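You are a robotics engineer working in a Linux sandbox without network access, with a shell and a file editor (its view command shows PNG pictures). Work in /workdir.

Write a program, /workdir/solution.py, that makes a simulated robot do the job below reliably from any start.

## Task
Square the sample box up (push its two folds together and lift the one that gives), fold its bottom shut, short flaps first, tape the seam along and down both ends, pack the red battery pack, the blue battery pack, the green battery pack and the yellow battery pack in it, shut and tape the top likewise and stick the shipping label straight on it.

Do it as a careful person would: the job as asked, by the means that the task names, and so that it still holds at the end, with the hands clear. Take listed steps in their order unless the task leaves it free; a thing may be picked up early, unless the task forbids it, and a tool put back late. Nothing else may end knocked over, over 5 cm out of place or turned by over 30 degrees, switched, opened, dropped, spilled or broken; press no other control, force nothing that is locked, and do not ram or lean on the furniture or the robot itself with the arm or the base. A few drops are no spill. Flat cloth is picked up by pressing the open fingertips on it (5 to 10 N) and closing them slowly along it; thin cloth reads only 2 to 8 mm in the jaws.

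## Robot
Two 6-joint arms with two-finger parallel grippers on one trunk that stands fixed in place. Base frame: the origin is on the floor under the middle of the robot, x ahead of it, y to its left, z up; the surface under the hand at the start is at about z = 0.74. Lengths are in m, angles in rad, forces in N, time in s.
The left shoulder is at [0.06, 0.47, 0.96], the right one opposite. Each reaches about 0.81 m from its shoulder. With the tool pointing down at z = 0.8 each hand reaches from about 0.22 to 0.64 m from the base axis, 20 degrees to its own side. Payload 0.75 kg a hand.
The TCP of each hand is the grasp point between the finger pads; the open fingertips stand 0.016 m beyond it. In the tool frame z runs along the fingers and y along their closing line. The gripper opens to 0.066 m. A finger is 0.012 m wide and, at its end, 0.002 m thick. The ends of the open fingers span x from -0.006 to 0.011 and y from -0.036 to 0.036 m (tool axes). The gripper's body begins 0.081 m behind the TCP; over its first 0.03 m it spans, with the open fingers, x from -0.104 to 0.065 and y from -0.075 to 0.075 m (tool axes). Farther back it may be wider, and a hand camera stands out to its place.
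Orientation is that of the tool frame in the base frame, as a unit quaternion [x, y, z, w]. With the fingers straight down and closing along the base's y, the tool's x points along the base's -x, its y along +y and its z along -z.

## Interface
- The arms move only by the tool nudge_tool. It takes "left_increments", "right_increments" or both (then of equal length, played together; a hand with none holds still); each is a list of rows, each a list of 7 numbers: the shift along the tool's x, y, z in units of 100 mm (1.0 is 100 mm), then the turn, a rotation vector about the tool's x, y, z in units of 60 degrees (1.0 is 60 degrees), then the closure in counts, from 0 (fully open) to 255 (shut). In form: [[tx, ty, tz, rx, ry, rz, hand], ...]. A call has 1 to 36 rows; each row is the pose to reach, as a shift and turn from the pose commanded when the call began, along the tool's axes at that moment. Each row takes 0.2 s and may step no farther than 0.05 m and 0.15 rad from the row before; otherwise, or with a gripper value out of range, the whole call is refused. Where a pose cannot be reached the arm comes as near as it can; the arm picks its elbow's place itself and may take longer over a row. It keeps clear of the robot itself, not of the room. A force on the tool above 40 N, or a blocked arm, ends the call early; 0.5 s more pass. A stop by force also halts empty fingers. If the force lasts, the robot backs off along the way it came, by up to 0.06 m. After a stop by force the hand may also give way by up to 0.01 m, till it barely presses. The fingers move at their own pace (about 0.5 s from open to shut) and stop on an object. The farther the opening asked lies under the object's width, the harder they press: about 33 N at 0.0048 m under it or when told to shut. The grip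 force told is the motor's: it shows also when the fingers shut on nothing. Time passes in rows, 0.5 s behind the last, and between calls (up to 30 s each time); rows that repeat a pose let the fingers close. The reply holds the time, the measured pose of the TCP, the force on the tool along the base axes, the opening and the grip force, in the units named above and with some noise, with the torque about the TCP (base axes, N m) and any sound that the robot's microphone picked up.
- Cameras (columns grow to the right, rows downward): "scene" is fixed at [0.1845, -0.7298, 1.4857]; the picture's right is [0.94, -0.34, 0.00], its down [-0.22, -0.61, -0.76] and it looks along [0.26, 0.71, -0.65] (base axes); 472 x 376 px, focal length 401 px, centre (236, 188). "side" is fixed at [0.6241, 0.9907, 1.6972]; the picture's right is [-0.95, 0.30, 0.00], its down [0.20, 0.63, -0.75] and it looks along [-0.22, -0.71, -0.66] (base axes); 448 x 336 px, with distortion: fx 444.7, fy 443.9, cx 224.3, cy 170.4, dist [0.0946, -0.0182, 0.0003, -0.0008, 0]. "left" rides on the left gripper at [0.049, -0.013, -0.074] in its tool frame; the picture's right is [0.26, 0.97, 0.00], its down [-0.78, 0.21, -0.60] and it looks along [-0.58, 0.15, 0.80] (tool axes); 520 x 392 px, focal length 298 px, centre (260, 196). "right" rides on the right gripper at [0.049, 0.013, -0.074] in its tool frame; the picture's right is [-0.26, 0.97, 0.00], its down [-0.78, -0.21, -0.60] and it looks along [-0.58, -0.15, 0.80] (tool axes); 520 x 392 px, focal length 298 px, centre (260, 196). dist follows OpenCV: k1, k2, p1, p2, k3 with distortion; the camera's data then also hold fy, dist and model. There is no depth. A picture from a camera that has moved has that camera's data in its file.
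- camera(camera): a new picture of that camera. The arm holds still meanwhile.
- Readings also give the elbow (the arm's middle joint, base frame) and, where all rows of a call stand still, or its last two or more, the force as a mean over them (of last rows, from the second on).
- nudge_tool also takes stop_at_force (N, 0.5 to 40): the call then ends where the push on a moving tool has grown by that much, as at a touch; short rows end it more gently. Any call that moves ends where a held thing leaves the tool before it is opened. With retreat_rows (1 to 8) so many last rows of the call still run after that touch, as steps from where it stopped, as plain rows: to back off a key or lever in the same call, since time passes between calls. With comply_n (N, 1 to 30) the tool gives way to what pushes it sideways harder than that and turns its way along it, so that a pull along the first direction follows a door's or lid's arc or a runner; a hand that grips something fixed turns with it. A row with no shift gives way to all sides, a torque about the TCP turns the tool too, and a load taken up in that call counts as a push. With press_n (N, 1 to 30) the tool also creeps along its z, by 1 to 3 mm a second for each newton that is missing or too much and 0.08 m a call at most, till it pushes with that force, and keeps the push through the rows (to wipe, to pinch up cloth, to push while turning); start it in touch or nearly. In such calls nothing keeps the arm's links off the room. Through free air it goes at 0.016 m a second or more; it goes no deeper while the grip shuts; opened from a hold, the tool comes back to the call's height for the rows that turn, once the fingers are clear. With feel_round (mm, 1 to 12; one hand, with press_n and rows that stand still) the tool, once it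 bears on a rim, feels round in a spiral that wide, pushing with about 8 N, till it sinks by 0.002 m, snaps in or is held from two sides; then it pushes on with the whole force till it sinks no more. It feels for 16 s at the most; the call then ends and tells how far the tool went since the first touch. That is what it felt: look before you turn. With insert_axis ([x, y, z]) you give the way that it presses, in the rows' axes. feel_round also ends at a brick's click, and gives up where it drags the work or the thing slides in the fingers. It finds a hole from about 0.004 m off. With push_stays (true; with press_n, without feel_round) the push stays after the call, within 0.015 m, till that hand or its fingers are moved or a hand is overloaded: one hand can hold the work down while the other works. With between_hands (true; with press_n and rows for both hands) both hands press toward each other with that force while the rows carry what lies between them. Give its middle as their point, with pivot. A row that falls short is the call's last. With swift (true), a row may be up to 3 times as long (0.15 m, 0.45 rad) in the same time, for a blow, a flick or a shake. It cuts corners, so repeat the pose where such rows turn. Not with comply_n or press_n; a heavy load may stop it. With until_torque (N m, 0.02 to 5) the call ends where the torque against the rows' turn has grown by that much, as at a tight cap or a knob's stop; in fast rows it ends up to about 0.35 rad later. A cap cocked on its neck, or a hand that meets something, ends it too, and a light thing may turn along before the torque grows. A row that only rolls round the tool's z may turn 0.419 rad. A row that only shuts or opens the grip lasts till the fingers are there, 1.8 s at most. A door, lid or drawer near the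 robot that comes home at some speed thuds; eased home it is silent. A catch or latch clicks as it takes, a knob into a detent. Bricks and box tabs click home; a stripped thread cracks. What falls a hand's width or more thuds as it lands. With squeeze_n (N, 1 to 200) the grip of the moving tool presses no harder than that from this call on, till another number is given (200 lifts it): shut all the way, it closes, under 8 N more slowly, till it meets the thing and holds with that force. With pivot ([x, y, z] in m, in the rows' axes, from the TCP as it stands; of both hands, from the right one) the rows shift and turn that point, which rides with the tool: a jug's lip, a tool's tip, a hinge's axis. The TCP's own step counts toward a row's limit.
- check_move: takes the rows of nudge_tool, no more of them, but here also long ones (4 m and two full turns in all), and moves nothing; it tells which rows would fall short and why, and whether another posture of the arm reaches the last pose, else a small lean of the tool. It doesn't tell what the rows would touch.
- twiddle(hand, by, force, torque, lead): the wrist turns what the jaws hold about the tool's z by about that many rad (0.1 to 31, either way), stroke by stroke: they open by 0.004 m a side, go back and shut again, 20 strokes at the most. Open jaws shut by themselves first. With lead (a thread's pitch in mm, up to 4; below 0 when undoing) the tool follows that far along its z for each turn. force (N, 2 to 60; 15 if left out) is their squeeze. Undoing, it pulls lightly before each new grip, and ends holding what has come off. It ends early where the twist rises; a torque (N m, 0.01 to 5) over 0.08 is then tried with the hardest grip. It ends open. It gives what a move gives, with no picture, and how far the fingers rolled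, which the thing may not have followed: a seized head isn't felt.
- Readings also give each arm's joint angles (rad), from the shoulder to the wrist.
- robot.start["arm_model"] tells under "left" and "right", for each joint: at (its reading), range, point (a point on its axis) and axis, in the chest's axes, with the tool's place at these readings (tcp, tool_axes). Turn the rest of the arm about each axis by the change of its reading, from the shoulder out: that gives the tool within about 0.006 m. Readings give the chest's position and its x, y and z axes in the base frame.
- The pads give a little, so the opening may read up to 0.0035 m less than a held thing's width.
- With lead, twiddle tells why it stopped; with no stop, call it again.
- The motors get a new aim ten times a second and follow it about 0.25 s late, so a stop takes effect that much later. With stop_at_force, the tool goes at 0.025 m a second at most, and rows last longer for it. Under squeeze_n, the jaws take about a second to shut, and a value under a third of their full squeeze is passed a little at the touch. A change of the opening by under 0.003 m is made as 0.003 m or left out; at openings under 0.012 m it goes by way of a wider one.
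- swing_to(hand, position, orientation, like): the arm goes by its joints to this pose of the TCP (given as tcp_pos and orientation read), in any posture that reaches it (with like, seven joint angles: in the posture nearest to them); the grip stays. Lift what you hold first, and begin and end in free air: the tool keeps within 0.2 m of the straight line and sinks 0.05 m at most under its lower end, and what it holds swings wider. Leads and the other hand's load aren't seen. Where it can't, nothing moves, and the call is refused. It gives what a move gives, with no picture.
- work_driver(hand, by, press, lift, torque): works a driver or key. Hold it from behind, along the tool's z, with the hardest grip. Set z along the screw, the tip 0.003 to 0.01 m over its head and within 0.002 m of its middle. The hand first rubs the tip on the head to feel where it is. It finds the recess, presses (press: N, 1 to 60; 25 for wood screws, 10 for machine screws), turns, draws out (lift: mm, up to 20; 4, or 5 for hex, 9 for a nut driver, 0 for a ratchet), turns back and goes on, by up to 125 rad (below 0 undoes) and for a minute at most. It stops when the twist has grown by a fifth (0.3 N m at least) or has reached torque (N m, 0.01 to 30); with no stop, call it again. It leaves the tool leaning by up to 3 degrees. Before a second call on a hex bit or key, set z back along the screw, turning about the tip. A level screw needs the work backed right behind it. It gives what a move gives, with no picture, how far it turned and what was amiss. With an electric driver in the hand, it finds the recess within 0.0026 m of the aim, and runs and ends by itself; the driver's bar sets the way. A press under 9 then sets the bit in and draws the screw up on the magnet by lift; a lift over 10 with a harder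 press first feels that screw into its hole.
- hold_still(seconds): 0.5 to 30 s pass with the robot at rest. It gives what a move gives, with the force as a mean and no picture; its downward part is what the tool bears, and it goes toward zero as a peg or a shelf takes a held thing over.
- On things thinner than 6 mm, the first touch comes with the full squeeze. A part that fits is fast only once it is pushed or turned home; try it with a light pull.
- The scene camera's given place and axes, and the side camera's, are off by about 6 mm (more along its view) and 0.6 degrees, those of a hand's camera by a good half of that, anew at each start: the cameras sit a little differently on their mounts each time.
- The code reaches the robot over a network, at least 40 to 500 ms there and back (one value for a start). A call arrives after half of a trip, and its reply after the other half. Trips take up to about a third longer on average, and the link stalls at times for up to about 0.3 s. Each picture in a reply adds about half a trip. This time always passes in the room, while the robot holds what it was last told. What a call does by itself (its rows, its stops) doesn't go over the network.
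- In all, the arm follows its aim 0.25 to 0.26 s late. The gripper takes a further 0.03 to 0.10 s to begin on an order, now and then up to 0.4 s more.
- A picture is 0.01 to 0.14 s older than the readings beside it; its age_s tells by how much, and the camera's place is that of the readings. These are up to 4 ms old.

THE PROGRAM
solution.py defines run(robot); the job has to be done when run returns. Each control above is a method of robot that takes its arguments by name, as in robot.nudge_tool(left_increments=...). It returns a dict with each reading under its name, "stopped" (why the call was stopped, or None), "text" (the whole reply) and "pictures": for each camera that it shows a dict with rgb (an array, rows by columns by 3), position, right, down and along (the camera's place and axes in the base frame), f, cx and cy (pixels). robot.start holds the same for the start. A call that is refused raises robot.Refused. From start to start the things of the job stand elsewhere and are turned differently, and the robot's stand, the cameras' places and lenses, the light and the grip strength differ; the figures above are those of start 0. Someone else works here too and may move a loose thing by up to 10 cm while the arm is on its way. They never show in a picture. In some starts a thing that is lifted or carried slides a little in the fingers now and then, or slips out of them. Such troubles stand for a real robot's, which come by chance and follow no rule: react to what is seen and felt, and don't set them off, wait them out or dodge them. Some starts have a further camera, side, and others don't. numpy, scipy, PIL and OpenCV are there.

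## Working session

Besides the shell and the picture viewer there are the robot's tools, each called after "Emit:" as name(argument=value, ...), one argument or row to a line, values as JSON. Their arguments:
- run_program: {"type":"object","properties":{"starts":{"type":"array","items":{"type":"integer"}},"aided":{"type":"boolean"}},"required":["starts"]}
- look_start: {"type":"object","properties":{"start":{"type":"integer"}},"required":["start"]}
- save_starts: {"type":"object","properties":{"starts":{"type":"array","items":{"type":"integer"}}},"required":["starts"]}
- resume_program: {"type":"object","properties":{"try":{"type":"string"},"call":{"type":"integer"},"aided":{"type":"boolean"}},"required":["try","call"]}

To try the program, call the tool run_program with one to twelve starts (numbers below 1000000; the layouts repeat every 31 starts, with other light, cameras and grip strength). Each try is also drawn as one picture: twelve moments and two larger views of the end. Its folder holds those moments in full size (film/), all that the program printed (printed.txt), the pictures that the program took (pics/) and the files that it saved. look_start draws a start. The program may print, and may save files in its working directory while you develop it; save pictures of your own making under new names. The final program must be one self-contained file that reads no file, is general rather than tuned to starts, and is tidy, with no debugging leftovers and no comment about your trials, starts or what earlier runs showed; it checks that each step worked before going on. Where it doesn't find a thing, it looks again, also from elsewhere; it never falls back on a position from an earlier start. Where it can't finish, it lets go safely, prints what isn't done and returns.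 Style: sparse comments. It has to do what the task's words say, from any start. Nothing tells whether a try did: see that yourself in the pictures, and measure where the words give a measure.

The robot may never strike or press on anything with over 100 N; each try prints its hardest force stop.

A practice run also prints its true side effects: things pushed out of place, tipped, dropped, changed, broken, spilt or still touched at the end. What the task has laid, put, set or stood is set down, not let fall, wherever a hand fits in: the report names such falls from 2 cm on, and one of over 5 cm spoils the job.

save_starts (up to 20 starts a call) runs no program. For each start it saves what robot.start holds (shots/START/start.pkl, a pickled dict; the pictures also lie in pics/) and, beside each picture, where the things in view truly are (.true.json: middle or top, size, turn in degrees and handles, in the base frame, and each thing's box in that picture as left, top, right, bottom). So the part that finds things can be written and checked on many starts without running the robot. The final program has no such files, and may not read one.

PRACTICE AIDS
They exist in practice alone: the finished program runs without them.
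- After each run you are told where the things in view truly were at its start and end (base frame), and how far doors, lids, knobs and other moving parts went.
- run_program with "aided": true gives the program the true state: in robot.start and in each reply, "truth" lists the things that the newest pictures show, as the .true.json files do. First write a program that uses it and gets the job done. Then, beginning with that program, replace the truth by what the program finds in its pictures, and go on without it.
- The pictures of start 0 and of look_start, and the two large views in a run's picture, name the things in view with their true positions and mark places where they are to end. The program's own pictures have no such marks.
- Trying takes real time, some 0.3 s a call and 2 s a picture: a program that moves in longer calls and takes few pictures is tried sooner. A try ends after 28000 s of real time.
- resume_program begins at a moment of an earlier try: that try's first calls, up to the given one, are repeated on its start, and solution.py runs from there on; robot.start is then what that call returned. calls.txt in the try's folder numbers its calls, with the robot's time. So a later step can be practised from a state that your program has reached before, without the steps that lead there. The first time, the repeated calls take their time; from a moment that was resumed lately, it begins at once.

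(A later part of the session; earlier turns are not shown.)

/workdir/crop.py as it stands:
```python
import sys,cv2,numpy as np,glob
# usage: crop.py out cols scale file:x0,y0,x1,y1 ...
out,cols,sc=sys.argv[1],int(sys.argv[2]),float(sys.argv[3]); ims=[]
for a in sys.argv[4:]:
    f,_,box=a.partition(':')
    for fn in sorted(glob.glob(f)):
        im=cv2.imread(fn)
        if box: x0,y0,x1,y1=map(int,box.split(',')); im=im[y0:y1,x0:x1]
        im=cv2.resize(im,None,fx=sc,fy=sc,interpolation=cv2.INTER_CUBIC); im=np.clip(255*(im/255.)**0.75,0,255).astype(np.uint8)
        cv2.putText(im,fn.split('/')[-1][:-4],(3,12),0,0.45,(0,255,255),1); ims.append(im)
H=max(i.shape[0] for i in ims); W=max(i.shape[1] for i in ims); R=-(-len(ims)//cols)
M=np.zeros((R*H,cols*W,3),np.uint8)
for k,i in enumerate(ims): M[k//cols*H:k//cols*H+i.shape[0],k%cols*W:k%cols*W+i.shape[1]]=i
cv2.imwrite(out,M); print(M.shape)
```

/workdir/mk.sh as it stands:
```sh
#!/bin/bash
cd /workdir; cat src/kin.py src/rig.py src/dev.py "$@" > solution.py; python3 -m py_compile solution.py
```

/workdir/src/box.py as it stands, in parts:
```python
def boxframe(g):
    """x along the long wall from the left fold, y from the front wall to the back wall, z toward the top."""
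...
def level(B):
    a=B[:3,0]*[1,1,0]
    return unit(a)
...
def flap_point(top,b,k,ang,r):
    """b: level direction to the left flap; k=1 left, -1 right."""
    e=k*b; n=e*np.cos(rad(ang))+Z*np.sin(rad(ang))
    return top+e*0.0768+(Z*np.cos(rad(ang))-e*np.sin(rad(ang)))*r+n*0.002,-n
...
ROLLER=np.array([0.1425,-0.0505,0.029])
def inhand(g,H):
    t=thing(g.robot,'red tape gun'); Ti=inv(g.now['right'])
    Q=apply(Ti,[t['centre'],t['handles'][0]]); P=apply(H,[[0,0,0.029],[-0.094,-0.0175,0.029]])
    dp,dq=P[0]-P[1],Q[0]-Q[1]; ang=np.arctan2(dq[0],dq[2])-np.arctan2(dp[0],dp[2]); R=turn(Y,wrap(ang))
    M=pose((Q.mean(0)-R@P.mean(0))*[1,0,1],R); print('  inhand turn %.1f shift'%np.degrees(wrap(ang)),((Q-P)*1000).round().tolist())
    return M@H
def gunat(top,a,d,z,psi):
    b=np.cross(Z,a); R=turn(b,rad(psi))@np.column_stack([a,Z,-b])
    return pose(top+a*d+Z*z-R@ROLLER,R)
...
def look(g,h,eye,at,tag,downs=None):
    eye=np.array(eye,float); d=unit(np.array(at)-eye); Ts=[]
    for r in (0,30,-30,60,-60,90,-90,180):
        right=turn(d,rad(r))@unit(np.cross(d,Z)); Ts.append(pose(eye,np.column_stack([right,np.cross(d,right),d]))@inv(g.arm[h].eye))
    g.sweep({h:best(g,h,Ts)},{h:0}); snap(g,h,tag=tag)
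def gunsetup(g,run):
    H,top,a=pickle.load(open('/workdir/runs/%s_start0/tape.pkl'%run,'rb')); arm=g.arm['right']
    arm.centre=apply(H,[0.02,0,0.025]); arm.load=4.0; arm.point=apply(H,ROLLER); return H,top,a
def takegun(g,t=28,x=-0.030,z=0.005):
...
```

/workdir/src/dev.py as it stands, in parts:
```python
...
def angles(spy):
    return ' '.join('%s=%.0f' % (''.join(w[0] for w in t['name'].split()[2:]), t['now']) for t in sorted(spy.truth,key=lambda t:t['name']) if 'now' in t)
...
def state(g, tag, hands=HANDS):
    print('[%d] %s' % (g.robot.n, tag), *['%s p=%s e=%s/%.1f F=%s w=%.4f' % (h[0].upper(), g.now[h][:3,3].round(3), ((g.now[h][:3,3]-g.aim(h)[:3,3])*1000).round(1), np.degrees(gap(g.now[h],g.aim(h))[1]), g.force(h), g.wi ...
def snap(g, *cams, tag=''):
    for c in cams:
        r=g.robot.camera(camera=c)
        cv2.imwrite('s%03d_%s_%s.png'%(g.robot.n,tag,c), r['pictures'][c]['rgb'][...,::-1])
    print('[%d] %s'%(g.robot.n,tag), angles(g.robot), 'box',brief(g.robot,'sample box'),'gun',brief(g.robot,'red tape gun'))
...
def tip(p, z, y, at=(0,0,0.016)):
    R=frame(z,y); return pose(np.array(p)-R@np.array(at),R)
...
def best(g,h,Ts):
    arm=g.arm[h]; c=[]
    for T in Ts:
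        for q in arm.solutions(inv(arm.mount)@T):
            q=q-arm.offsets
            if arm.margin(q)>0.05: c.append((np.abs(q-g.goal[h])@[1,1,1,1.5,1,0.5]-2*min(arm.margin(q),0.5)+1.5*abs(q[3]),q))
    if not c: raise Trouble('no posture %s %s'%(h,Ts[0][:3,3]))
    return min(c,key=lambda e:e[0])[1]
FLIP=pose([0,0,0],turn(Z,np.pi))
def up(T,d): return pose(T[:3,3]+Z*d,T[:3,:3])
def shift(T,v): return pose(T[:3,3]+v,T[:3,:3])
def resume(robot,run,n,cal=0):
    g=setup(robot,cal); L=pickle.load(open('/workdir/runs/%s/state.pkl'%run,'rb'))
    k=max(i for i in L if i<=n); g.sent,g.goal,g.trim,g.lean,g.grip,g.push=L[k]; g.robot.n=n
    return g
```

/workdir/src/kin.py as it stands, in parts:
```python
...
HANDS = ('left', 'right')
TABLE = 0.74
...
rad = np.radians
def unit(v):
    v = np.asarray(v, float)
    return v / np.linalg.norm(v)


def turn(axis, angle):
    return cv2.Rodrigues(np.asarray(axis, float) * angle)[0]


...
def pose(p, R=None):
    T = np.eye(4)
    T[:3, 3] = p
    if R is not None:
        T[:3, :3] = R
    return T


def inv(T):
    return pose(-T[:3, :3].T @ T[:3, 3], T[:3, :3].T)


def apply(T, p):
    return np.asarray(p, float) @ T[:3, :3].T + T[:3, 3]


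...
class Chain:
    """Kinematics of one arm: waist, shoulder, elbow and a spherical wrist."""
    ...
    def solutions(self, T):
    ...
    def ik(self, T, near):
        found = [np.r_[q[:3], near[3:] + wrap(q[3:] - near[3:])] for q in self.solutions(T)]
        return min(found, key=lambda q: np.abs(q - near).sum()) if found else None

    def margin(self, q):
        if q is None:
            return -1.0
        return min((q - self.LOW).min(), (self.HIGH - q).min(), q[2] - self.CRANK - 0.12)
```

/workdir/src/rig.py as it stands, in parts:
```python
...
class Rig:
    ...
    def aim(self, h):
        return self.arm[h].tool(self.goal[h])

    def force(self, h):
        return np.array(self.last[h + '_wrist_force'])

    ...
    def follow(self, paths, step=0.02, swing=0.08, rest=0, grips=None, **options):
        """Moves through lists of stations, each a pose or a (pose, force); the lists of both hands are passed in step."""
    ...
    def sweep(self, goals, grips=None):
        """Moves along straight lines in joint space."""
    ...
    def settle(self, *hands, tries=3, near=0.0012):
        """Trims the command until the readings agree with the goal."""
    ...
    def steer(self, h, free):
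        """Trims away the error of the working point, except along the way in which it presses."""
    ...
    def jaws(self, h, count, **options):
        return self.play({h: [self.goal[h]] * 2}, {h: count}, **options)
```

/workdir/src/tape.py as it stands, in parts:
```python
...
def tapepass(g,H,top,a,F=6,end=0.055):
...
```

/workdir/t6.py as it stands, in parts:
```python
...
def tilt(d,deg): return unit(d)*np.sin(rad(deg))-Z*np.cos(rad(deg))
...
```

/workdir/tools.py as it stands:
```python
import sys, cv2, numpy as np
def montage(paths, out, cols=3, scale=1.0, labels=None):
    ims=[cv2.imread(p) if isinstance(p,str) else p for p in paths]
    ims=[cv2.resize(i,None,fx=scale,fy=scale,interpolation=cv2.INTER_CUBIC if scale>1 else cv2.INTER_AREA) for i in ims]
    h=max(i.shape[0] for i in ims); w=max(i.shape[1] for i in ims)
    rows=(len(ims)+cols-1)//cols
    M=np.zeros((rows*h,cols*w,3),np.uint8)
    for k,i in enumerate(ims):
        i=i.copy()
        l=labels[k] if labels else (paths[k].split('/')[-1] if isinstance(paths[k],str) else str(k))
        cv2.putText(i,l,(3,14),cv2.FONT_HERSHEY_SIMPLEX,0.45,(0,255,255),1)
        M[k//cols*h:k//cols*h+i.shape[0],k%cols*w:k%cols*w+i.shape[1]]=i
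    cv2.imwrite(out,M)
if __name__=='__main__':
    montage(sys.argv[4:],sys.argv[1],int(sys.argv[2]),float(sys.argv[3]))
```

Emit:
resume_program(
  try="029_start0",
  call=228,
  aided=true,
)

```text
start 0: the program ran to its end; ended at 489 s after 19 calls; force stops 0; side effects: order back bottom is still touched; order front bottom is still touched; picture: runs/031_start0/film.png
truly, at the start (base frame, m): sample box middle [0.406, -0.097, 0.742], turned -71.0 degrees; battery pack middle [0.334, 0.134, 0.75], turned 167.0 degrees; sample box inside top [0.368, -0.11, 0.818], turned -71.0 degrees; battery pack middle [0.301, 0.311, 0.75], turned -67.0 degrees; battery pack middle [0.473, 0.112, 0.75], turned 18.0 degrees; battery pack middle [0.46, 0.237, 0.75], turned 10.0 degrees; shipping label middle [0.607, 0.198, 0.815], turned -85.0 degrees; sample box left bottom flap middle [0.319, -0.09, 0.748], turned to 0.0 degrees (shut 90.0, open 0.0); sample box front bottom flap middle [0.327, -0.124, 0.742], turned to 0.0 degrees (shut 90.0, open 0.0); sample box left wall middle [0.395, -0.064, 0.748], turned to 2.0 degrees (shut 90.0, open 0.0); sample box left top flap middle [0.47, -0.038, 0.748], turned to 0.0 degrees (shut 90.0, open 0.0); clipboard middle [0.5, 0.375, 0.746], turned -88.0 degrees; sample box back bottom flap middle [0.375, -0.266, 0.751], turned to 0.0 degrees (shut 90.0, open 0.0); sample box front top flap middle [0.485, -0.07, 0.742], turned to 0.0 degrees (shut 90.0, open 0.0); sample box back wall middle [0.454, -0.239, 0.751], turned to 178.0 degrees (shut 90.0, open 0.0); label feeder middle [0.633, 0.2, 0.777], turned -85.0 degrees
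truly, at the end (base frame, m): sample box middle [0.405, -0.189, 0.861], turned 13.0 degrees; battery pack middle [0.299, 0.316, 0.77], turned 113.0 degrees; sample box inside top [0.387, -0.114, 0.901], turned 13.0 degrees; battery pack middle [0.301, 0.311, 0.75], turned -67.0 degrees; battery pack middle [0.457, 0.247, 0.77], turned 1.0 degrees; battery pack middle [0.459, 0.238, 0.75], turned 9.0 degrees; shipping label middle [0.607, 0.198, 0.815], turned -85.0 degrees; sample box left bottom flap middle [0.319, -0.131, 0.903], turned to 90.1 degrees (shut 90.0, open 0.0); sample box back bottom flap middle [0.385, -0.075, 0.907], turned to 90.3 degrees (shut 90.0, open 0.0); sample box front bottom flap middle [0.396, -0.152, 0.907], turned to 90.3 degrees (shut 90.0, open 0.0); sample box left wall middle [0.281, -0.138, 0.861], turned to 87.5 degrees (shut 90.0, open 0.0); sample box back wall middle [0.376, -0.038, 0.861], turned to 92.5 degrees (shut 90.0, open 0.0); sample box right bottom flap middle [0.462, -0.095, 0.903], turned to 90.3 degrees (shut 90.0, open 0.0); sample box left top flap middle [0.281, -0.138, 0.781], turned to 0.0 degrees (shut 90.0, open 0.0); sample box back top flap middle [0.376, -0.036, 0.778], turned to -3.2 degrees (shut 90.0, open 0.0); sample box right wall middle [0.499, -0.088, 0.861], turned to 87.5 degrees (shut 90.0, open 0.0)
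truly, parts that move: sample box left bottom flap turns from 90 (shut) to 0 (open) degrees: 0 at the start, 0 to 90.1 on the way, 90.1 at the end; sample box front bottom flap turns from 90 (shut) to 0 (open) degrees: 0 at the start, -0.4 to 90.4 on the way, 90.3 at the end; sample box left wall turns from 90 (shut) to 0 (open) degrees: 2 at the start, 2 to 88.1 on the way, 87.5 at the end; sample box left top flap turns from 90 (shut) to 0 (open) degrees: 0 at the start, 0 to 0 on the way, 0 at the end; sample box back bottom flap turns from 90 (shut) to 0 (open) degrees: 0 at the start, 0 to 90.3 on the way, 90.3 at the end; sample box front top flap turns from 90 (shut) to 0 (open) degrees: 0 at the start, 0 to 3.3 on the way, 3.3 at the end; sample box back wall turns from 90 (shut) to 0 (open) degrees: 178 at the start, 91.9 to 178 on the way, 92.5 at the end; sample box right bottom flap turns from 90 (shut) to 0 (open) degrees: 88.6 at the start, 88.6 to 90.3 on the way, 90.3 at the end
[230] a bbf=1 fbf=-0 ftf=0 lbf=87 ltf=0 lw=87 rbf=89 box ([0.399, -0.183, 0.861], 13.0, 90) gun ([0.44, -0.45, 0.769], 6.0, 0)
box [ 0.3845 -0.1078  0.8612] x [ 0.98  0.21 -0.  ] bottom [0. 0. 1.] res 0.0024 n=8
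[236] long L p=[ 0.396 -0.073  0.924] e=[4.9 2.6 1.8]/0.6 F=[ 4.2 -1.2 16.3] w=0.0000 R p=[ 0.406 -0.136  0.921] e=[ 2.7 -1.9 -0.8]/0.5 F=[4.5 1.3 9.4] w=0.0000
bbf=90 btf=-1 bw=92 fbf=90 ftf=1 lbf=90 lw=88 rbf=90 rtf=-0 rw=88
[238] one bbf=49 btf=-0 bw=92 fbf=90 ftf=1 lbf=90 lw=88 rbf=90 rtf=-0 rw=88 box ([0.404, -0.185, 0.861], 13.0, 90) gun None
[241] held L p=[ 0.344 -0.109  0.928] e=[ 0.2 -0.4  9.2]/0.9 F=[-2.1  6.1 20.7] w=0.0660 R p=[ 0.405 -0.139  0.921] e=[ 1.9 -4.7 -1.3]/0.7 F=[ 0.1 -3.9 13. ] w=0.0000
[242] held bbf=90 bw=92 fbf=90 ftf=3 lbf=90 ltf=0 lw=88 rbf=90 rw=88 box ([0.404, -0.188, 0.861], 13.0, 90) gun None
[246] a bbf=90 btf=-3 bw=92 fbf=90 lbf=90 ltf=0 lw=88 rbf=90 rw=88 box ([0.405, -0.189, 0.861], 13.0, 90) gun None
box [ 0.3906 -0.1133  0.8613] x [0.98 0.21 0.  ] bottom [-0.  0.  1.] res 0.0018 n=10
[247] gun bbf=90 btf=-3 bw=92 fbf=90 lbf=90 ltf=0 lw=88 rbf=90 rw=88 box ([0.405, -0.189, 0.861], 13.0, 90) gun None
Traceback (most recent call last):
  File "solution.py", line 319, in run
    try: main(robot)
         ~~~~^^^^^^^
  File "solution.py", line 541, in main
    snap(g,'right',tag='gun'); h='right'; H,T=takegun(g,27); g.follow({h:up(T,0.2)})
                                              ~~~~~~~^^^^^^
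  File "solution.py", line 463, in takegun
    G=gunpose(g); L=tip([x,-0.017,z],tilt(X,t),Y,(0.003,0,0.016)); T=G@L; H=inv(L)
  File "solution.py", line 435, in gunpose
    t=thing(g.robot,'red tape gun'); return pose(np.r_[t['centre'][:2],TABLE],turn(Z,rad(t['yaw'])))
                                                       ~^^^^^^^^^^
TypeError: 'NoneType' object is not subscriptable
```

```bash
cd /workdir && python3 tools.py v/a.png 2 0.9 runs/031_start0/s247_gun_right.png runs/031_start0/s246_a_scene.png
```

```text
(no output)
```

View /workdir/v/a.png

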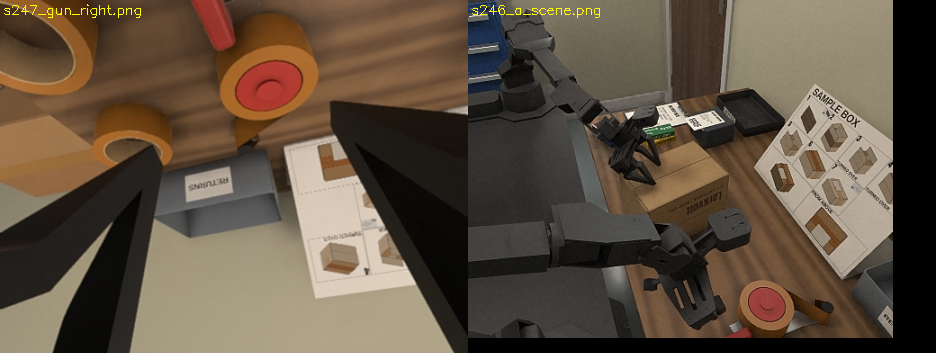

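```bash
cd /workdir && sed -i "s/    t=thing(g.robot,'red tape gun'); return pose(np.r_\[t\['centre'\]/    t=thing(g.robot,'red tape gun') or dict(centre=[0.44,-0.45],yaw=6); return pose(np.r_[t['centre']/" src/box.py && cat > src/e25.py <<'E'
def main(robot):
    g=resume(robot,'031_start0',246); snap(g,'side','scene',tag='a'); B=boxframe(g); rim=TABLE+0.166
    a=level(B); a=a if a[0]>0 else -a; b=np.cross(Z,a); top=np.r_[B[:2,3],rim+0.0018]
    h='right'; H,T=takegun(g,27); g.follow({h:up(T,0.2)})
    P=lambda d,z,psi: gunat(top,a,d,z,psi)@inv(H)
    g.follow({h:[shift(P(0.14,0.04,45),-b*0.2),P(0.15,0.02,76),P(0.138,-0.04,82)]}); snap(g,'side',tag='before'); H=inhand(g,H)
    pickle.dump((H,top,a),open('tape.pkl','wb')); g.arm[h].point=apply(H,ROLLER)
    P,rep=tapepass(g,H,top,a); inhand(g,H)
E
./mk.sh src/box.py src/tape.py src/e25.py
```

```text
(no output)
```

Emit:
resume_program(
  try="031_start0",
  call=246,
  aided=true,
)

```text
start 0: the program ran to its end; ended at 593 s after 52 calls; force stops 0; side effects: order back bottom is still touched; order gun is still touched; picture: runs/032_start0/film.png
truly, at the start (base frame, m): sample box middle [0.406, -0.097, 0.742], turned -71.0 degrees; battery pack middle [0.334, 0.134, 0.75], turned 167.0 degrees; sample box inside top [0.368, -0.11, 0.818], turned -71.0 degrees; battery pack middle [0.301, 0.311, 0.75], turned -67.0 degrees; battery pack middle [0.473, 0.112, 0.75], turned 18.0 degrees; battery pack middle [0.46, 0.237, 0.75], turned 10.0 degrees; shipping label middle [0.607, 0.198, 0.815], turned -85.0 degrees; sample box left bottom flap middle [0.319, -0.09, 0.748], turned to 0.0 degrees (shut 90.0, open 0.0); sample box front bottom flap middle [0.327, -0.124, 0.742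], turned to 0.0 degrees (shut 90.0, open 0.0); sample box left wall middle [0.395, -0.064, 0.748], turned to 2.0 degrees (shut 90.0, open 0.0); sample box left top flap middle [0.47, -0.038, 0.748], turned to 0.0 degrees (shut 90.0, open 0.0); clipboard middle [0.5, 0.375, 0.746], turned -88.0 degrees; sample box back bottom flap middle [0.375, -0.266, 0.751], turned to 0.0 degrees (shut 90.0, open 0.0); sample box front top flap middle [0.485, -0.07, 0.742], turned to 0.0 degrees (shut 90.0, open 0.0); sample box back wall middle [0.454, -0.239, 0.751], turned to 178.0 degrees (shut 90.0, open 0.0); label feeder middle [0.633, 0.2, 0.777], turned -85.0 degrees
truly, at the end (base frame, m): sample box middle [0.404, -0.185, 0.861], turned 13.0 degrees; battery pack middle [0.299, 0.316, 0.77], turned 113.0 degrees; sample box inside top [0.387, -0.111, 0.901], turned 13.0 degrees; battery pack middle [0.301, 0.311, 0.75], turned -67.0 degrees; battery pack middle [0.457, 0.247, 0.77], turned 1.0 degrees; battery pack middle [0.459, 0.238, 0.75], turned 9.0 degrees; shipping label middle [0.607, 0.198, 0.815], turned -85.0 degrees; sample box back bottom flap middle [0.384, -0.072, 0.907], turned to 90.3 degrees (shut 90.0, open 0.0); sample box back wall middle [0.376, -0.034, 0.861], turned to 92.5 degrees (shut 90.0, open 0.0); red tape gun middle [0.203, -0.155, 0.979], turned 13.0 degrees; sample box left bottom flap middle [0.318, -0.128, 0.903], turned to 90.0 degrees (shut 90.0, open 0.0); sample box right bottom flap middle [0.461, -0.092, 0.903], turned to 90.0 degrees (shut 90.0, open 0.0); sample box front bottom flap middle [0.395, -0.148, 0.907], turned to 90.3 degrees (shut 90.0, open 0.0); sample box left wall middle [0.281, -0.135, 0.861], turned to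 87.5 degrees (shut 90.0, open 0.0); sample box right wall middle [0.499, -0.085, 0.861], turned to 87.5 degrees (shut 90.0, open 0.0); sample box back top flap middle [0.376, -0.034, 0.778], turned to -0.2 degrees (shut 90.0, open 0.0)
truly, parts that move: sample box left bottom flap turns from 90 (shut) to 0 (open) degrees: 0 at the start, 0 to 90.1 on the way, 90 at the end; sample box front bottom flap turns from 90 (shut) to 0 (open) degrees: 0 at the start, -0.4 to 90.4 on the way, 90.3 at the end; sample box left wall turns from 90 (shut) to 0 (open) degrees: 2 at the start, 2 to 88.1 on the way, 87.5 at the end; sample box left top flap turns from 90 (shut) to 0 (open) degrees: 0 at the start, 0 to 0 on the way, 0 at the end; sample box back bottom flap turns from 90 (shut) to 0 (open) degrees: 0 at the start, 0 to 90.3 on the way, 90.3 at the end; sample box front top flap turns from 90 (shut) to 0 (open) degrees: 0 at the start, 0 to 3.9 on the way, 3.9 at the end; sample box back wall turns from 90 (shut) to 0 (open) degrees: 178 at the start, 91.9 to 178 on the way, 92.5 at the end; sample box right bottom flap turns from 90 (shut) to 0 (open) degrees: 88.6 at the start, 88.6 to 90.3 on the way, 90 at the end
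1], 13.0, 90) gun None
box [ 0.3906 -0.1133  0.8613] x [0.98 0.21 0.  ] bottom [-0.  0.  1.] res 0.0018 n=10
[258] gun R p=[ 0.411 -0.47   0.764] e=[4.  0.8 2.9]/0.3 F=[-2.6  0.2 10.1] w=0.0218
[260] lifted bbf=90 btf=-3 bw=92 fbf=90 lbf=90 ltf=0 lw=88 rbf=90 box ([0.405, -0.189, 0.861], 13.0, 90) gun ([0.441, -0.45, 0.813], 6.0, 0)
  inhand turn -0.1 shift [[1.0, 2.0, 2.0], [1.0, 3.0, 2.0]]
[264] before bbf=90 btf=-3 bw=92 fbf=90 lbf=90 ltf=0 lw=88 rbf=90 box ([0.405, -0.189, 0.861], 13.0, 90) gun ([0.558, -0.08, 1.007], 4.0, 89)
  inhand turn 0.9 shift [[2.0, -0.0, -1.0], [1.0, -0.0, -2.0]]
   [269] heard: rip
  269 press [120.4   3.  -40.4] [10.2  2.5 -3.7] [0.03, -0.91, -0.04] 0.0221
   [270] heard: rip
  270 up [116.8   3.7 -23.6] [ 5.   0.9 -6.6] [0.25, -0.87, -0.08] 0.0223
   [271] heard: rip
  271 up [116.9   2.7  -6.6] [ 5.   1.9 -7.5] [0.28, -0.89, -0.11] 0.0223
  274 free [125.1  -0.4  13.4] [-6.  -3.  -5.4] [0.03, 0.1, -0.02] 0.0218
  277 free [107.8  -2.1  12.1] [ 1.8  0.  -3.8] [-0.01, 0.04, -0.01] 0.0218
   [278] heard: rip
  278 over [106.2  -0.3  12.2] [5.2 1.  1.5] [-0.02, 0.06, 0.01] 0.0218
   [279] heard: rip
  279 top [84.  -1.1 12.5] [4.7 2.1 2.4] [-0.15, 0.03, 0.01] 0.0218
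   [280] heard: rip
  280 top [54.4  0.6 13.1] [4.3 1.7 1.8] [-0.15, 0.01, 0.03] 0.0218
[285] beside L p=[ 0.375 -0.048  0.923] e=[-1.  -1.5  3.2]/0.7 F=[ 1.2 -1.2 14.2] w=0.0660
[286] beside bbf=90 btf=-1 bw=93 fbf=90 lbf=90 lw=87 rbf=90 rw=87 box ([0.404, -0.186, 0.861], 13.0, 90) gun ([0.47, -0.094, 1.068], 21.0, 91)
   [287] heard: rip, rip, rip
  287 top [ 7.7  1.2 13.2] [3.4 2.1 2.9] [-0.01, -0.06, 0.01] 0.0218
   [288] heard: rip, rip
  288 top [-35.9   0.4  13.1] [2.9 1.6 2.9] [0.0, -0.28, 0.08] 0.0218
   [289] heard: rip, rip
  289 top [-75.7  -0.3  13.1] [1.6 1.8 2.7] [0.08, -0.47, 0.05] 0.0218
   [290] heard: rip
  290 top [-108.5   -0.3   12.7] [1.4 1.2 3.2] [0.09, -0.52, 0.07] 0.0218
  293 free [-128.5    0.4   -9.4] [ 0.1  1.1 -3.5] [-0.02, 0.23, -0.04] 0.0218
   [294] heard: rip
  294 press [-120.7   -6.4   -9.3] [-6.1 -1.2 -4.1] [-0.12, 0.94, -0.07] 0.0223
   [295] heard: rip
  295 down [-116.6   -1.7  -26. ] [-4.8 -0.4 -2.6] [-0.15, 0.86, -0.1] 0.0228
   [296] heard: rip
  296 down [-116.3    0.4  -54. ] [-4.7 -0.3 -1. ] [-0.2, 0.85, -0.1] 0.0228
[298] down bbf=90 btf=-0 bw=92 fbf=90 lbf=90 lw=88 rbf=90 rw=88 box ([0.404, -0.185, 0.861], 13.0, 90) gun ([0.203, -0.155, 0.979], 13.0, 92)
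  inhand turn 0.2 shift [[-4.0, -3.0, 1.0], [-3.0, 3.0, -0.0]]
```

```bash
cd /workdir && cat > src/e26.py <<'E'
def main(robot):
    g=resume(robot,'032_start0',298); h='right'; H,top,a=gunsetup(g,'032'); b=np.cross(Z,a); W=0.1136; r=0.012
    P=lambda d,z,psi,fa=0,fz=0: (gunat(top,a,d,z,psi)@inv(H),a*fa+Z*fz)
    def rep(tag):
        p=apply(g.now[h]@H,ROLLER)-top; p=np.array([p@a,p@b,p[2]]); print(' ',g.robot.n,tag,(p*1000).round(1),g.force(h),g.last['right_wrist_torque'],g.width[h]); return p
    g.follow({h:P(-W-r,-0.066,40,4,-1)},step=0.004); rep('down')
    for psi in (46,52,57,62):
        off=max(r,-0.0115*np.cos(rad(psi))+0.026*np.sin(rad(psi)))
        g.follow({h:P(-W-off,-0.066,psi,3)},step=0.004,swing=0.04); rep('tilt %d'%psi)
    snap(g,'side','scene',tag='tilt')
    for k in range(1,6):
        g.follow({h:P(-W-off-0.006*k,-0.066+0.012*k,62-2*k)},step=0.006); rep('away')
    g.follow({h:P(-W-0.04,0.06,45)},step=0.006); rep('away')
    g.follow({h:shift(P(-0.08,0.1,40)[0],-b*0.25)})
    g.follow({'left':[up(g.aim('left'),0.01),shift(g.aim('left'),[0,0.15,0.15])]}); snap(g,'side','scene',tag='done')
    look(g,'left',[0.16,0.0,1.02],[0.28,-0.135,0.88],'nearwall'); look(g,'left',[0.36,0.05,1.1],[0.39,-0.11,0.9],'top')
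E
./mk.sh src/box.py src/tape.py src/e26.py
```

```text
(no output)
```

Emit:
resume_program(
  try="032_start0",
  call=298,
  aided=true,
)

```text
start 0: the program ran to its end; ended at 644 s after 22 calls; force stops 0; side effects: order gun is still touched; picture: runs/033_start0/film.png
truly, at the start (base frame, m): sample box middle [0.406, -0.097, 0.742], turned -71.0 degrees; battery pack middle [0.334, 0.134, 0.75], turned 167.0 degrees; sample box inside top [0.368, -0.11, 0.818], turned -71.0 degrees; battery pack middle [0.301, 0.311, 0.75], turned -67.0 degrees; battery pack middle [0.473, 0.112, 0.75], turned 18.0 degrees; battery pack middle [0.46, 0.237, 0.75], turned 10.0 degrees; shipping label middle [0.607, 0.198, 0.815], turned -85.0 degrees; sample box left bottom flap middle [0.319, -0.09, 0.748], turned to 0.0 degrees (shut 90.0, open 0.0); sample box front bottom flap middle [0.327, -0.124, 0.742], turned to 0.0 degrees (shut 90.0, open 0.0); sample box left wall middle [0.395, -0.064, 0.748], turned to 2.0 degrees (shut 90.0, open 0.0); sample box left top flap middle [0.47, -0.038, 0.748], turned to 0.0 degrees (shut 90.0, open 0.0); clipboard middle [0.5, 0.375, 0.746], turned -88.0 degrees; sample box back bottom flap middle [0.375, -0.266, 0.751], turned to 0.0 degrees (shut 90.0, open 0.0); sample box front top flap middle [0.485, -0.07, 0.742], turned to 0.0 degrees (shut 90.0, open 0.0); sample box back wall middle [0.454, -0.239, 0.751], turned to 178.0 degrees (shut 90.0, open 0.0); label feeder middle [0.633, 0.2, 0.777], turned -85.0 degrees
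truly, at the end (base frame, m): sample box middle [0.406, -0.183, 0.861], turned 13.0 degrees; battery pack middle [0.299, 0.316, 0.77], turned 113.0 degrees; sample box inside top [0.388, -0.108, 0.901], turned 13.0 degrees; battery pack middle [0.301, 0.311, 0.75], turned -67.0 degrees; battery pack middle [0.457, 0.247, 0.77], turned 1.0 degrees; battery pack middle [0.459, 0.238, 0.75], turned 9.0 degrees; shipping label middle [0.607, 0.198, 0.815], turned -85.0 degrees; red tape gun middle [0.287, -0.405, 1.122], turned 9.0 degrees; sample box back bottom flap middle [0.385, -0.069, 0.907], turned to 90.3 degrees (shut 90.0, open 0.0); sample box back wall middle [0.377, -0.032, 0.861], turned to 92.5 degrees (shut 90.0, open 0.0); sample box right bottom flap middle [0.463, -0.089, 0.903], turned to 90.0 degrees (shut 90.0, open 0.0); sample box left bottom flap middle [0.32, -0.126, 0.903], turned to 90.0 degrees (shut 90.0, open 0.0); sample box front bottom flap middle [0.397, -0.146, 0.907], turned to 90.2 degrees (shut 90.0, open 0.0); sample box right wall middle [0.5, -0.082, 0.861], turned to 87.5 degrees (shut 90.0, open 0.0); sample box left wall middle [0.282, -0.133, 0.861], turned to 87.5 degrees (shut 90.0, open 0.0); sample box back top flap middle [0.377, -0.033, 0.778], turned to 1.2 degrees (shut 90.0, open 0.0)
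truly, parts that move: sample box left bottom flap turns from 90 (shut) to 0 (open) degrees: 0 at the start, 0 to 90.1 on the way, 90 at the end; sample box front bottom flap turns from 90 (shut) to 0 (open) degrees: 0 at the start, 0 to 90.3 on the way, 90.2 at the end; sample box left wall turns from 90 (shut) to 0 (open) degrees: 2 at the start, 2 to 87.5 on the way, 87.5 at the end; sample box left top flap turns from 90 (shut) to 0 (open) degrees: 0 at the start, 0 to 0 on the way, 0 at the end; sample box back bottom flap turns from 90 (shut) to 0 (open) degrees: 0 at the start, 0 to 90.3 on the way, 90.3 at the end; sample box front top flap turns from 90 (shut) to 0 (open) degrees: 0 at the start, 0 to 0 on the way, 0 at the end; sample box back wall turns from 90 (shut) to 0 (open) degrees: 178 at the start, 92.5 to 178 on the way, 92.5 at the end; sample box right bottom flap turns from 90 (shut) to 0 (open) degrees: 90.3 at the start, 90 to 90.3 on the way, 90 at the end
  299 down [-116.6   -0.4  -65.3] [-0.9  1.  -3.3] [-0.03, 0.31, -0.03] 0.0228
  300 tilt 46 [-122.7    0.3  -68.4] [-2.5 -0.4 -5.6] [-0.03, 0.34, -0.04] 0.0228
  301 tilt 52 [-129.     2.7  -68.3] [-8.1 -2.8 -1.1] [-0.17, 0.45, -0.2] 0.0228
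  302 tilt 57 [-134.9    5.2  -68.3] [-10.6  -2.6   0.2] [-0.24, 0.45, -0.25] 0.0228
  303 tilt 62 [-138.     5.   -66.5] [-11.5  -0.8   3.2] [0.0, 0.44, -0.01] 0.0228
[305] tilt bbf=90 btf=0 bw=92 fbf=90 lbf=90 lw=88 rbf=90 rw=88 box ([0.406, -0.184, 0.861], 13.0, 90) gun ([0.233, -0.146, 0.988], 9.0, 89)
  306 away [-138.4   -8.7  -64.7] [ 2.6  1.6 -4.6] [0.04, 0.19, 0.04] 0.0228
  307 away [-144.4   -8.   -51.9] [ 2.1  0.9 -5. ] [0.02, 0.18, 0.03] 0.0228
  308 away [-148.4   -7.7  -40.9] [ 2.2  2.1 -4. ] [0.01, 0.21, 0.06] 0.0228
  309 away [-153.3   -7.8  -27.8] [ 2.6  3.2 -4. ] [0.01, 0.19, -0.02] 0.0228
  310 away [-157.7   -7.8  -14.9] [ 1.3  1.6 -2.9] [-0.03, 0.18, 0.05] 0.0228
   [311] heard: snap
  311 away [-147.   -10.5   49.1] [-0.2  0.  -5.1] [-0.06, 0.22, 0.04] 0.0226
[315] done bbf=90 btf=1 bw=92 fbf=90 lbf=90 lw=88 rbf=90 rw=88 box ([0.406, -0.183, 0.861], 13.0, 90) gun ([0.286, -0.404, 1.12], 9.0, 90)
[317] nearwall bbf=90 btf=1 bw=92 fbf=90 lbf=90 ltf=0 lw=88 rbf=90 box ([0.406, -0.183, 0.861], 13.0, 90) gun ([0.286, -0.405, 1.121], 9.0, 90)
[320] top bbf=90 btf=1 bw=92 fbf=90 lbf=90 lw=88 rbf=90 rw=88 box ([0.406, -0.183, 0.861], 13.0, 90) gun ([0.287, -0.405, 1.122], 9.0, 90)
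```

```bash
cd /workdir && python3 crop.py v/a.png 2 1.2 "runs/033_start0/s317_nearwall_left.png:60,0,460,300" "runs/033_start0/s320_top_left.png:60,0,460,300" "runs/033_start0/s304_tilt_side.png:150,40,400,240" "runs/033_start0/s305_tilt_scene.png:60,100,330,330"
```

```text
(720, 960, 3)
```

View /workdir/v/a.png

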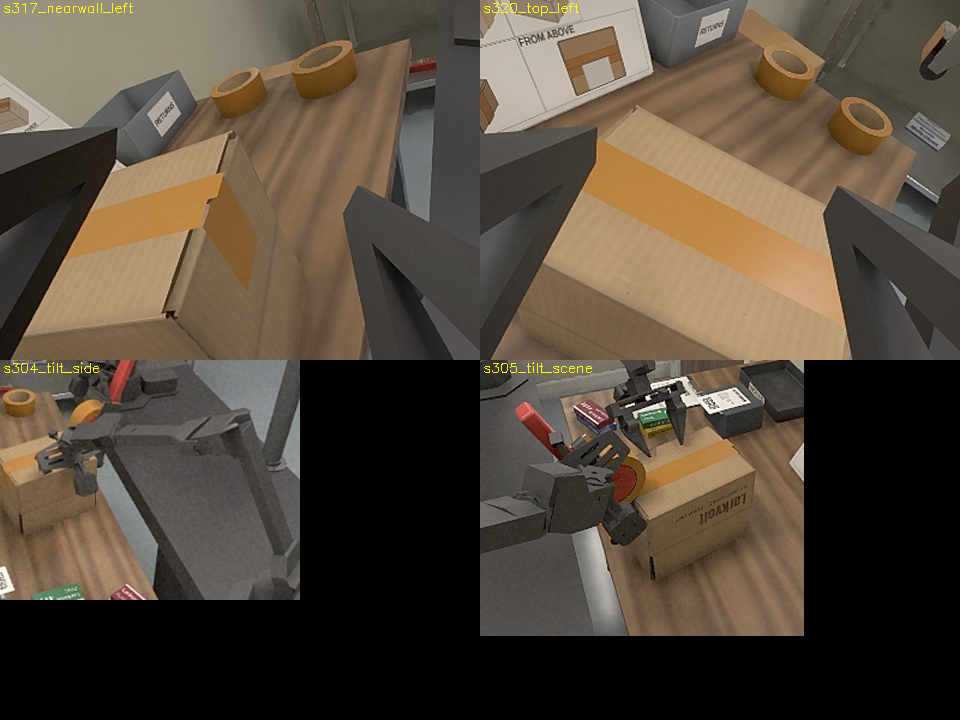

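```bash
cd /workdir && cat > src/over.py <<'E'
def tumble2(g,c,n,half,goal,lift,alpha=45,squeeze=7,lean=45):
    """c: the point between the fingertips."""
    u=np.cross(n,Z); d=u*np.sin(rad(lean))-Z*np.cos(rad(lean)); K=dict(zip(HANDS,(1,-1)))
    G={h:tip(c+k*n*half,-k*n*np.cos(rad(alpha))+d*np.sin(rad(alpha)),-k*np.cross(d,n),(0.003,0,0.016)) for h,k in K.items()}
    Q={h:best(g,h,[shift(G[h],K[h]*n*0.04+Z*0.1),shift(G[h],K[h]*n*0.04+Z*0.1)@FLIP]) for h in HANDS}
    g.sweep(Q,{h:0 for h in HANDS}); print(Q)
    for h in HANDS:
        R=g.aim(h)[:3,:3]; side=np.sign(R[:,0]@-n*K[h]); print(h,'camera inward' if side>0 else 'mount inward')
        g.arm[h].point=np.array([0.009 if side>0 else -0.003,0,0.016]); G[h]=tip(c+K[h]*n*half,R[:,2],R[:,1],g.arm[h].point)
    g.follow({h:shift(G[h],K[h]*n*0.012) for h in HANDS}); g.settle(*HANDS,near=0.002)
    g.follow({h:[G[h],(G[h],-K[h]*n*squeeze)] for h in HANDS},step=0.005); state(g,'squeezed')
    def at(p,a): 
        M=pose(p,turn(n,a))@pose(-c)
        return {h:(M@G[h],-K[h]*n*squeeze) for h in HANDS}
    hi=np.r_[c[:2],lift]; hi2=np.r_[goal[:2],lift]
    S=[at(hi,0)]+[at(hi+(hi2-hi)*t,t*np.pi/2) for t in np.arange(1,7)/6]+[at(goal+Z*0.012,np.pi/2)]
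    g.follow({h:[s[h] for s in S] for h in HANDS},step=0.012,swing=0.07)
    for h in HANDS: g.steer(h,n)
    state(g,'turned'); snap(g,'side',tag='turned')
    E=at(goal,np.pi/2); g.follow(E,step=0.004); state(g,'down')
    g.follow({h:[E[h][0],shift(E[h][0],K[h]*n*0.015),shift(E[h][0],K[h]*n*0.05+Z*0.1)] for h in HANDS},step=0.012)
    for h in HANDS: g.arm[h].point=0.016*Z
def spread(g,top,a,far=-75):
    b=np.cross(Z,a); K={'left':1,'right':-1}
    def P(h,ang):
        p,n=flap_point(top,b,K[h],ang,0.055); return tip(p+n*0.006,tilt(-K[h]*b,np.interp(ang,[-60,0],[35,20])),b,(0.003,0,0.016)),-n*4*np.clip(-ang/50,0,1)
    g.sweep({h:best(g,h,[shift(P(h,0)[0],-K[h]*b*0.012+Z*0.05)]) for h in HANDS},{h:255 for h in HANDS}); g.settle(*HANDS,near=0.002)
    g.follow({h:[shift(P(h,0)[0],-K[h]*b*0.012)]+[P(h,x) for x in np.linspace(0,far,9)] for h in HANDS},step=0.008,rest=1); state(g,'spread'); print(angles(g.robot))
    g.follow({h:[P(h,far*0.7)[0],P(h,far*0.45)[0],up(P(h,far*0.3)[0],0.07)] for h in HANDS},step=0.012)
E
cat > src/e27.py <<'E'
def main(robot):
    g=resume(robot,'033_start0',320); h='right'; H,top,a=gunsetup(g,'032'); b=np.cross(Z,a)
    g.sweep({'left':best(g,'left',[tip([0.33,0.2,1.0],-Z,Y)])})
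    T=pose([0.44,-0.45,TABLE],turn(Z,rad(6)))@inv(H)
    g.follow({h:[up(T,0.2),up(T,0.02)]}); g.settle(h); g.follow({h:T},step=0.005); state(g,'put',[h]); g.arm[h].load=0; g.arm[h].point=0.016*Z; g.jaws(h,60); g.follow({h:[T@pose([0,0,-0.06]),up(T,0.22)]})
    snap(g,'side','scene',tag='a'); B=boxframe(g); a=level(B); a=a if a[0]>0 else -a; b=np.cross(Z,a)
    tumble2(g,B[:3,3]-Z*0.015,b,0.0786,np.array([0.38,-0.11,TABLE+0.1136]),TABLE+0.175)
    snap(g,'side','scene',tag='b'); B=boxframe(g); b=B[:3,1]*[1,1,0]; b=unit(b if b[1]>0 else -b); a=np.cross(b,Z)
    tumble2(g,B[:3,3]-a*0.015,b,0.0786,np.array([0.39,-0.11,TABLE+0.0473+0.015]),TABLE+0.17)
    snap(g,'side','scene',tag='c'); B=boxframe(g); a=level(B); a=a if a[0]>0 else -a
    spread(g,np.r_[B[:2,3],B[2,3]+0.0455],a); g.sweep({'left':tip([0.33,0.2,1.0],-Z,Y),'right':tip([0.33,-0.4,1.0],-Z,Y)}); snap(g,'side','scene',tag='d'); B=boxframe(g)
E
./mk.sh src/box.py src/tape.py src/over.py src/e27.py
```

```text
(no output)
```

Emit:
resume_program(
  try="033_start0",
  call=320,
  aided=true,
)

```text
start 0: the program ran to its end; ended at 685 s after 15 calls; force stops 0; side effects: order is still touched; order back is still touched; picture: runs/034_start0/film.png
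truly, at the start (base frame, m): sample box middle [0.406, -0.097, 0.742], turned -71.0 degrees; battery pack middle [0.334, 0.134, 0.75], turned 167.0 degrees; sample box inside top [0.368, -0.11, 0.818], turned -71.0 degrees; battery pack middle [0.301, 0.311, 0.75], turned -67.0 degrees; battery pack middle [0.473, 0.112, 0.75], turned 18.0 degrees; battery pack middle [0.46, 0.237, 0.75], turned 10.0 degrees; shipping label middle [0.607, 0.198, 0.815], turned -85.0 degrees; sample box left bottom flap middle [0.319, -0.09, 0.748], turned to 0.0 degrees (shut 90.0, open 0.0); sample box front bottom flap middle [0.327, -0.124, 0.742], turned to 0.0 degrees (shut 90.0, open 0.0); sample box left wall middle [0.395, -0.064, 0.748], turned to 2.0 degrees (shut 90.0, open 0.0); sample box left top flap middle [0.47, -0.038, 0.748], turned to 0.0 degrees (shut 90.0, open 0.0); clipboard middle [0.5, 0.375, 0.746], turned -88.0 degrees; sample box back bottom flap middle [0.375, -0.266, 0.751], turned to 0.0 degrees (shut 90.0, open 0.0); sample box front top flap middle [0.485, -0.07, 0.742], turned to 0.0 degrees (shut 90.0, open 0.0); sample box back wall middle [0.454, -0.239, 0.751], turned to 178.0 degrees (shut 90.0, open 0.0); label feeder middle [0.633, 0.2, 0.777], turned -85.0 degrees
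truly, at the end (base frame, m): sample box middle [0.406, -0.182, 0.861], turned 12.0 degrees; battery pack middle [0.299, 0.316, 0.77], turned 113.0 degrees; sample box inside top [0.389, -0.107, 0.901], turned 12.0 degrees; battery pack middle [0.301, 0.311, 0.75], turned -67.0 degrees; battery pack middle [0.457, 0.247, 0.77], turned 1.0 degrees; battery pack middle [0.459, 0.238, 0.75], turned 9.0 degrees; shipping label middle [0.607, 0.198, 0.815], turned -85.0 degrees; sample box back wall middle [0.379, -0.031, 0.861], turned to 92.5 degrees (shut 90.0, open 0.0); sample box back top flap middle [0.379, -0.032, 0.778], turned to 1.1 degrees (shut 90.0, open 0.0); sample box front top flap middle [0.406, -0.182, 0.778], turned to 0.2 degrees (shut 90.0, open 0.0); sample box front bottom flap middle [0.398, -0.145, 0.907], turned to 90.2 degrees (shut 90.0, open 0.0); sample box back bottom flap middle [0.387, -0.068, 0.907], turned to 90.3 degrees (shut 90.0, open 0.0); sample box left bottom flap middle [0.321, -0.124, 0.903], turned to 90.0 degrees (shut 90.0, open 0.0); sample box right bottom flap middle [0.464, -0.089, 0.903], turned to 90.0 degrees (shut 90.0, open 0.0); sample box left wall middle [0.283, -0.131, 0.861], turned to 87.5 degrees (shut 90.0, open 0.0); sample box right wall middle [0.502, -0.083, 0.861], turned to 87.5 degrees (shut 90.0, open 0.0)
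truly, parts that move: sample box left bottom flap turns from 90 (shut) to 0 (open) degrees: 0 at the start, 0 to 90 on the way, 90 at the end; sample box front bottom flap turns from 90 (shut) to 0 (open) degrees: 0 at the start, 0 to 90.3 on the way, 90.2 at the end; sample box left wall turns from 90 (shut) to 0 (open) degrees: 2 at the start, 2 to 87.5 on the way, 87.5 at the end; sample box left top flap turns from 90 (shut) to 0 (open) degrees: 0 at the start, 0 to 0 on the way, 0 at the end; sample box back bottom flap turns from 90 (shut) to 0 (open) degrees: 0 at the start, 0 to 90.3 on the way, 90.3 at the end; sample box front top flap turns from 90 (shut) to 0 (open) degrees: 0 at the start, 0 to 0.3 on the way, 0.2 at the end; sample box back wall turns from 90 (shut) to 0 (open) degrees: 178 at the start, 92.5 to 178 on the way, 92.5 at the end; sample box right bottom flap turns from 90 (shut) to 0 (open) degrees: 90 at the start, 90 to 90 on the way, 90 at the end
[327] put R p=[ 0.41  -0.47   0.769] e=[0.4 0.5 6.5]/0.8 F=[-1.8  0.   0.6] w=0.0218
[331] a bbf=90 btf=1 bw=92 fbf=90 lbf=90 rbf=90 box ([0.406, -0.183, 0.861], 13.0, 90) gun ([0.443, -0.449, 0.769], 6.0, 0)
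box [ 0.3916 -0.1074  0.8613] x [0.98 0.21 0.  ] bottom [-0. -0.  1.] res 0.0024 n=7
{'left': array([ 1.1206,  0.2722,  1.949 ,  1.2346, -0.3235,  1.114 ]), 'right': array([0.2687, 0.0456, 2.2793, 1.5453, 0.7513, 0.0307])}
left camera inward
right camera inward
[335] squeezed L p=[ 0.371 -0.012  0.85 ] e=[ 3.2  1.5 -0.2]/0.6 F=[-3.5 13.2  3.2] w=0.0660 R p=[ 0.411 -0.202  0.85 ] e=[2.9 0.  0.2]/0.7 F=[ -1.2 -14.3   1.6] w=0.0658
Traceback (most recent call last):
  File "solution.py", line 319, in run
    try: main(robot)
         ~~~~^^^^^^^
  File "solution.py", line 569, in main
    tumble2(g,B[:3,3]-Z*0.015,b,0.0786,np.array([0.38,-0.11,TABLE+0.1136]),TABLE+0.175)
    ~~~~~~~^^^^^^^^^^^^^^^^^^^^^^^^^^^^^^^^^^^^^^^^^^^^^^^^^^^^^^^^^^^^^^^^^^^^^^^^^^^^
  File "solution.py", line 550, in tumble2
    g.follow({h:[s[h] for s in S] for h in HANDS},step=0.012,swing=0.07)
    ~~~~~~~~^^^^^^^^^^^^^^^^^^^^^^^^^^^^^^^^^^^^^^^^^^^^^^^^^^^^^^^^^^^^
  File "solution.py", line 238, in follow
    return self.play({h: self.track(h, P + P[-1:] * rest) for h, P in poses.items()}, grips,
                         ~~~~~~~~~~^^^^^^^^^^^^^^^^^^^^^^
  File "solution.py", line 219, in track
    raise Trouble('the %s hand cannot reach %s %s' % (h, T[:3, 3].round(3), q))
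<run_path>.Trouble: the left hand cannot reach [ 0.367 -0.014  0.92 ] [ 1.0153  0.4088  1.7225  3.2727 -0.18   -0.6469]
```

```bash
cd /workdir && cat > t9.py <<'E'
exec(open('t6.py').read().split("if __name__")[0])
CH={'left':Chain('left'),'right':C}
FLIP=pose([0,0,0],turn(Z,np.pi))
HULL=np.array([[x,y,z] for x,ys,zs in ((0.065,(-.03,.03),(-.075,-.11)),(-.104,(-.025,.025),(-.10,-.13)),(-.03,(-.075,.075),(-.075,-.1)),(.03,(-.075,.075),(-.075,-.1))) for y in ys for z in zs])
def rate(h,P):
    out=[]
    for q in CH[h].solutions(P[0]):
        Q=[]
        for T in P:
            q=CH[h].ik(T,q)
            if q is None: break
            Q.append(q)
        else:
            Q=np.array(Q); out.append((min(CH[h].margin(q) for q in Q),np.abs(Q[:,4]).min(),np.sign(Q[0,4])))
    return max(out,key=lambda e:min(e[0],e[1])) if out else (-1,0,0)
def tumble(h,c,n,half,goal,lift,alpha,lean,flip,way=1):
    k=1 if h=='left' else -1; u=np.cross(n,Z)*way; d=u*np.sin(rad(lean))-Z*np.cos(rad(lean))
    G=tip(c+k*n*half,-k*n*np.cos(rad(alpha))+d*np.sin(rad(alpha)),flip*-k*np.cross(d,n),(0.003,0,0.016))
    at=lambda p,a: pose(p,turn(n,a*way))@pose(-c)@G
    hi=np.r_[c[:2],lift]; hi2=np.r_[goal[:2],lift]
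    P=[at(c+(hi-c)*t,0) for t in (0,.33,.66)]+[at(hi+(hi2-hi)*t,t*np.pi/2) for t in np.arange(13)/12]+[at(hi2+(goal-hi2)*t,np.pi/2) for t in (.33,.66,1)]
    low=min(apply(T,HULL)[:,2].min() for T in P)-TABLE; gapw=((apply(G,HULL)-c)@n*k-half).min()
    return rate(h,P)+(low,gapw)
if __name__=='__main__':
  for y in (-0.11,-0.05):
   for name,z0,z1 in (('1',0.846,0.8536),('2',0.8536,0.802)):
    for h in HANDS:
        n=turn(Z,rad(14))@Y; R=[]
        for al in (20,30,40,50,56):
            for le in (30,45,60):
                for f in (1,-1):
                    r=tumble(h,np.array([0.39,y,z0]),n,0.0786,np.array([0.39,y,z1]),0.915,al,le,f)
                    if r[3]>0.012 and r[4]>0.003: R.append((min(r[0],r[1]),al,le,f,r))
        R.sort(key=lambda e:-e[0]); print(y,name,h,*['a%d l%d f%d m%.2f q5 %+.2f low %.3f gap %.3f|'%(e[1],e[2],e[3],e[4][0],e[4][1]*e[4][2],e[4][3],e[4][4]) for e in R[:3]])
E
python3 t9.py
```

```text
-0.11 1 left a20 l60 f-1 m0.52 q5 -0.53 low 0.044 gap 0.072| a20 l45 f-1 m0.49 q5 -0.53 low 0.057 gap 0.072| a20 l30 f-1 m0.44 q5 -0.53 low 0.052 gap 0.072|
-0.11 1 right a50 l60 f1 m0.53 q5 +0.59 low 0.065 gap 0.011| a40 l60 f1 m0.53 q5 +0.83 low 0.058 gap 0.030| a30 l60 f1 m0.52 q5 +1.04 low 0.050 gap 0.048|
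-0.11 2 left a20 l60 f-1 m0.40 q5 -0.53 low 0.023 gap 0.072| a20 l45 f-1 m0.35 q5 -0.53 low 0.013 gap 0.072| a30 l60 f-1 m0.43 q5 -0.25 low 0.040 gap 0.047|
-0.11 2 right a50 l60 f1 m0.43 q5 +0.59 low 0.067 gap 0.011| a40 l60 f1 m0.42 q5 +0.83 low 0.043 gap 0.030| a30 l60 f1 m0.39 q5 +1.04 low 0.019 gap 0.048|
-0.05 1 left a20 l60 f-1 m0.59 q5 -0.64 low 0.044 gap 0.072| a20 l45 f-1 m0.56 q5 -0.64 low 0.057 gap 0.072| a20 l30 f-1 m0.51 q5 -0.64 low 0.052 gap 0.072|
-0.05 1 right a40 l60 f1 m0.47 q5 +0.71 low 0.058 gap 0.030| a30 l60 f1 m0.47 q5 +0.94 low 0.050 gap 0.048| a20 l60 f1 m0.45 q5 +1.15 low 0.041 gap 0.064|
-0.05 2 left a20 l60 f-1 m0.47 q5 -0.64 low 0.023 gap 0.072| a20 l45 f-1 m0.42 q5 -0.64 low 0.013 gap 0.072| a30 l60 f-1 m0.51 q5 -0.36 low 0.040 gap 0.047|
-0.05 2 right a40 l60 f1 m0.37 q5 +0.71 low 0.043 gap 0.030| a50 l60 f1 m0.36 q5 +0.46 low 0.067 gap 0.011| a30 l60 f-1 m0.35 q5 -0.93 low 0.040 gap 0.047|
```

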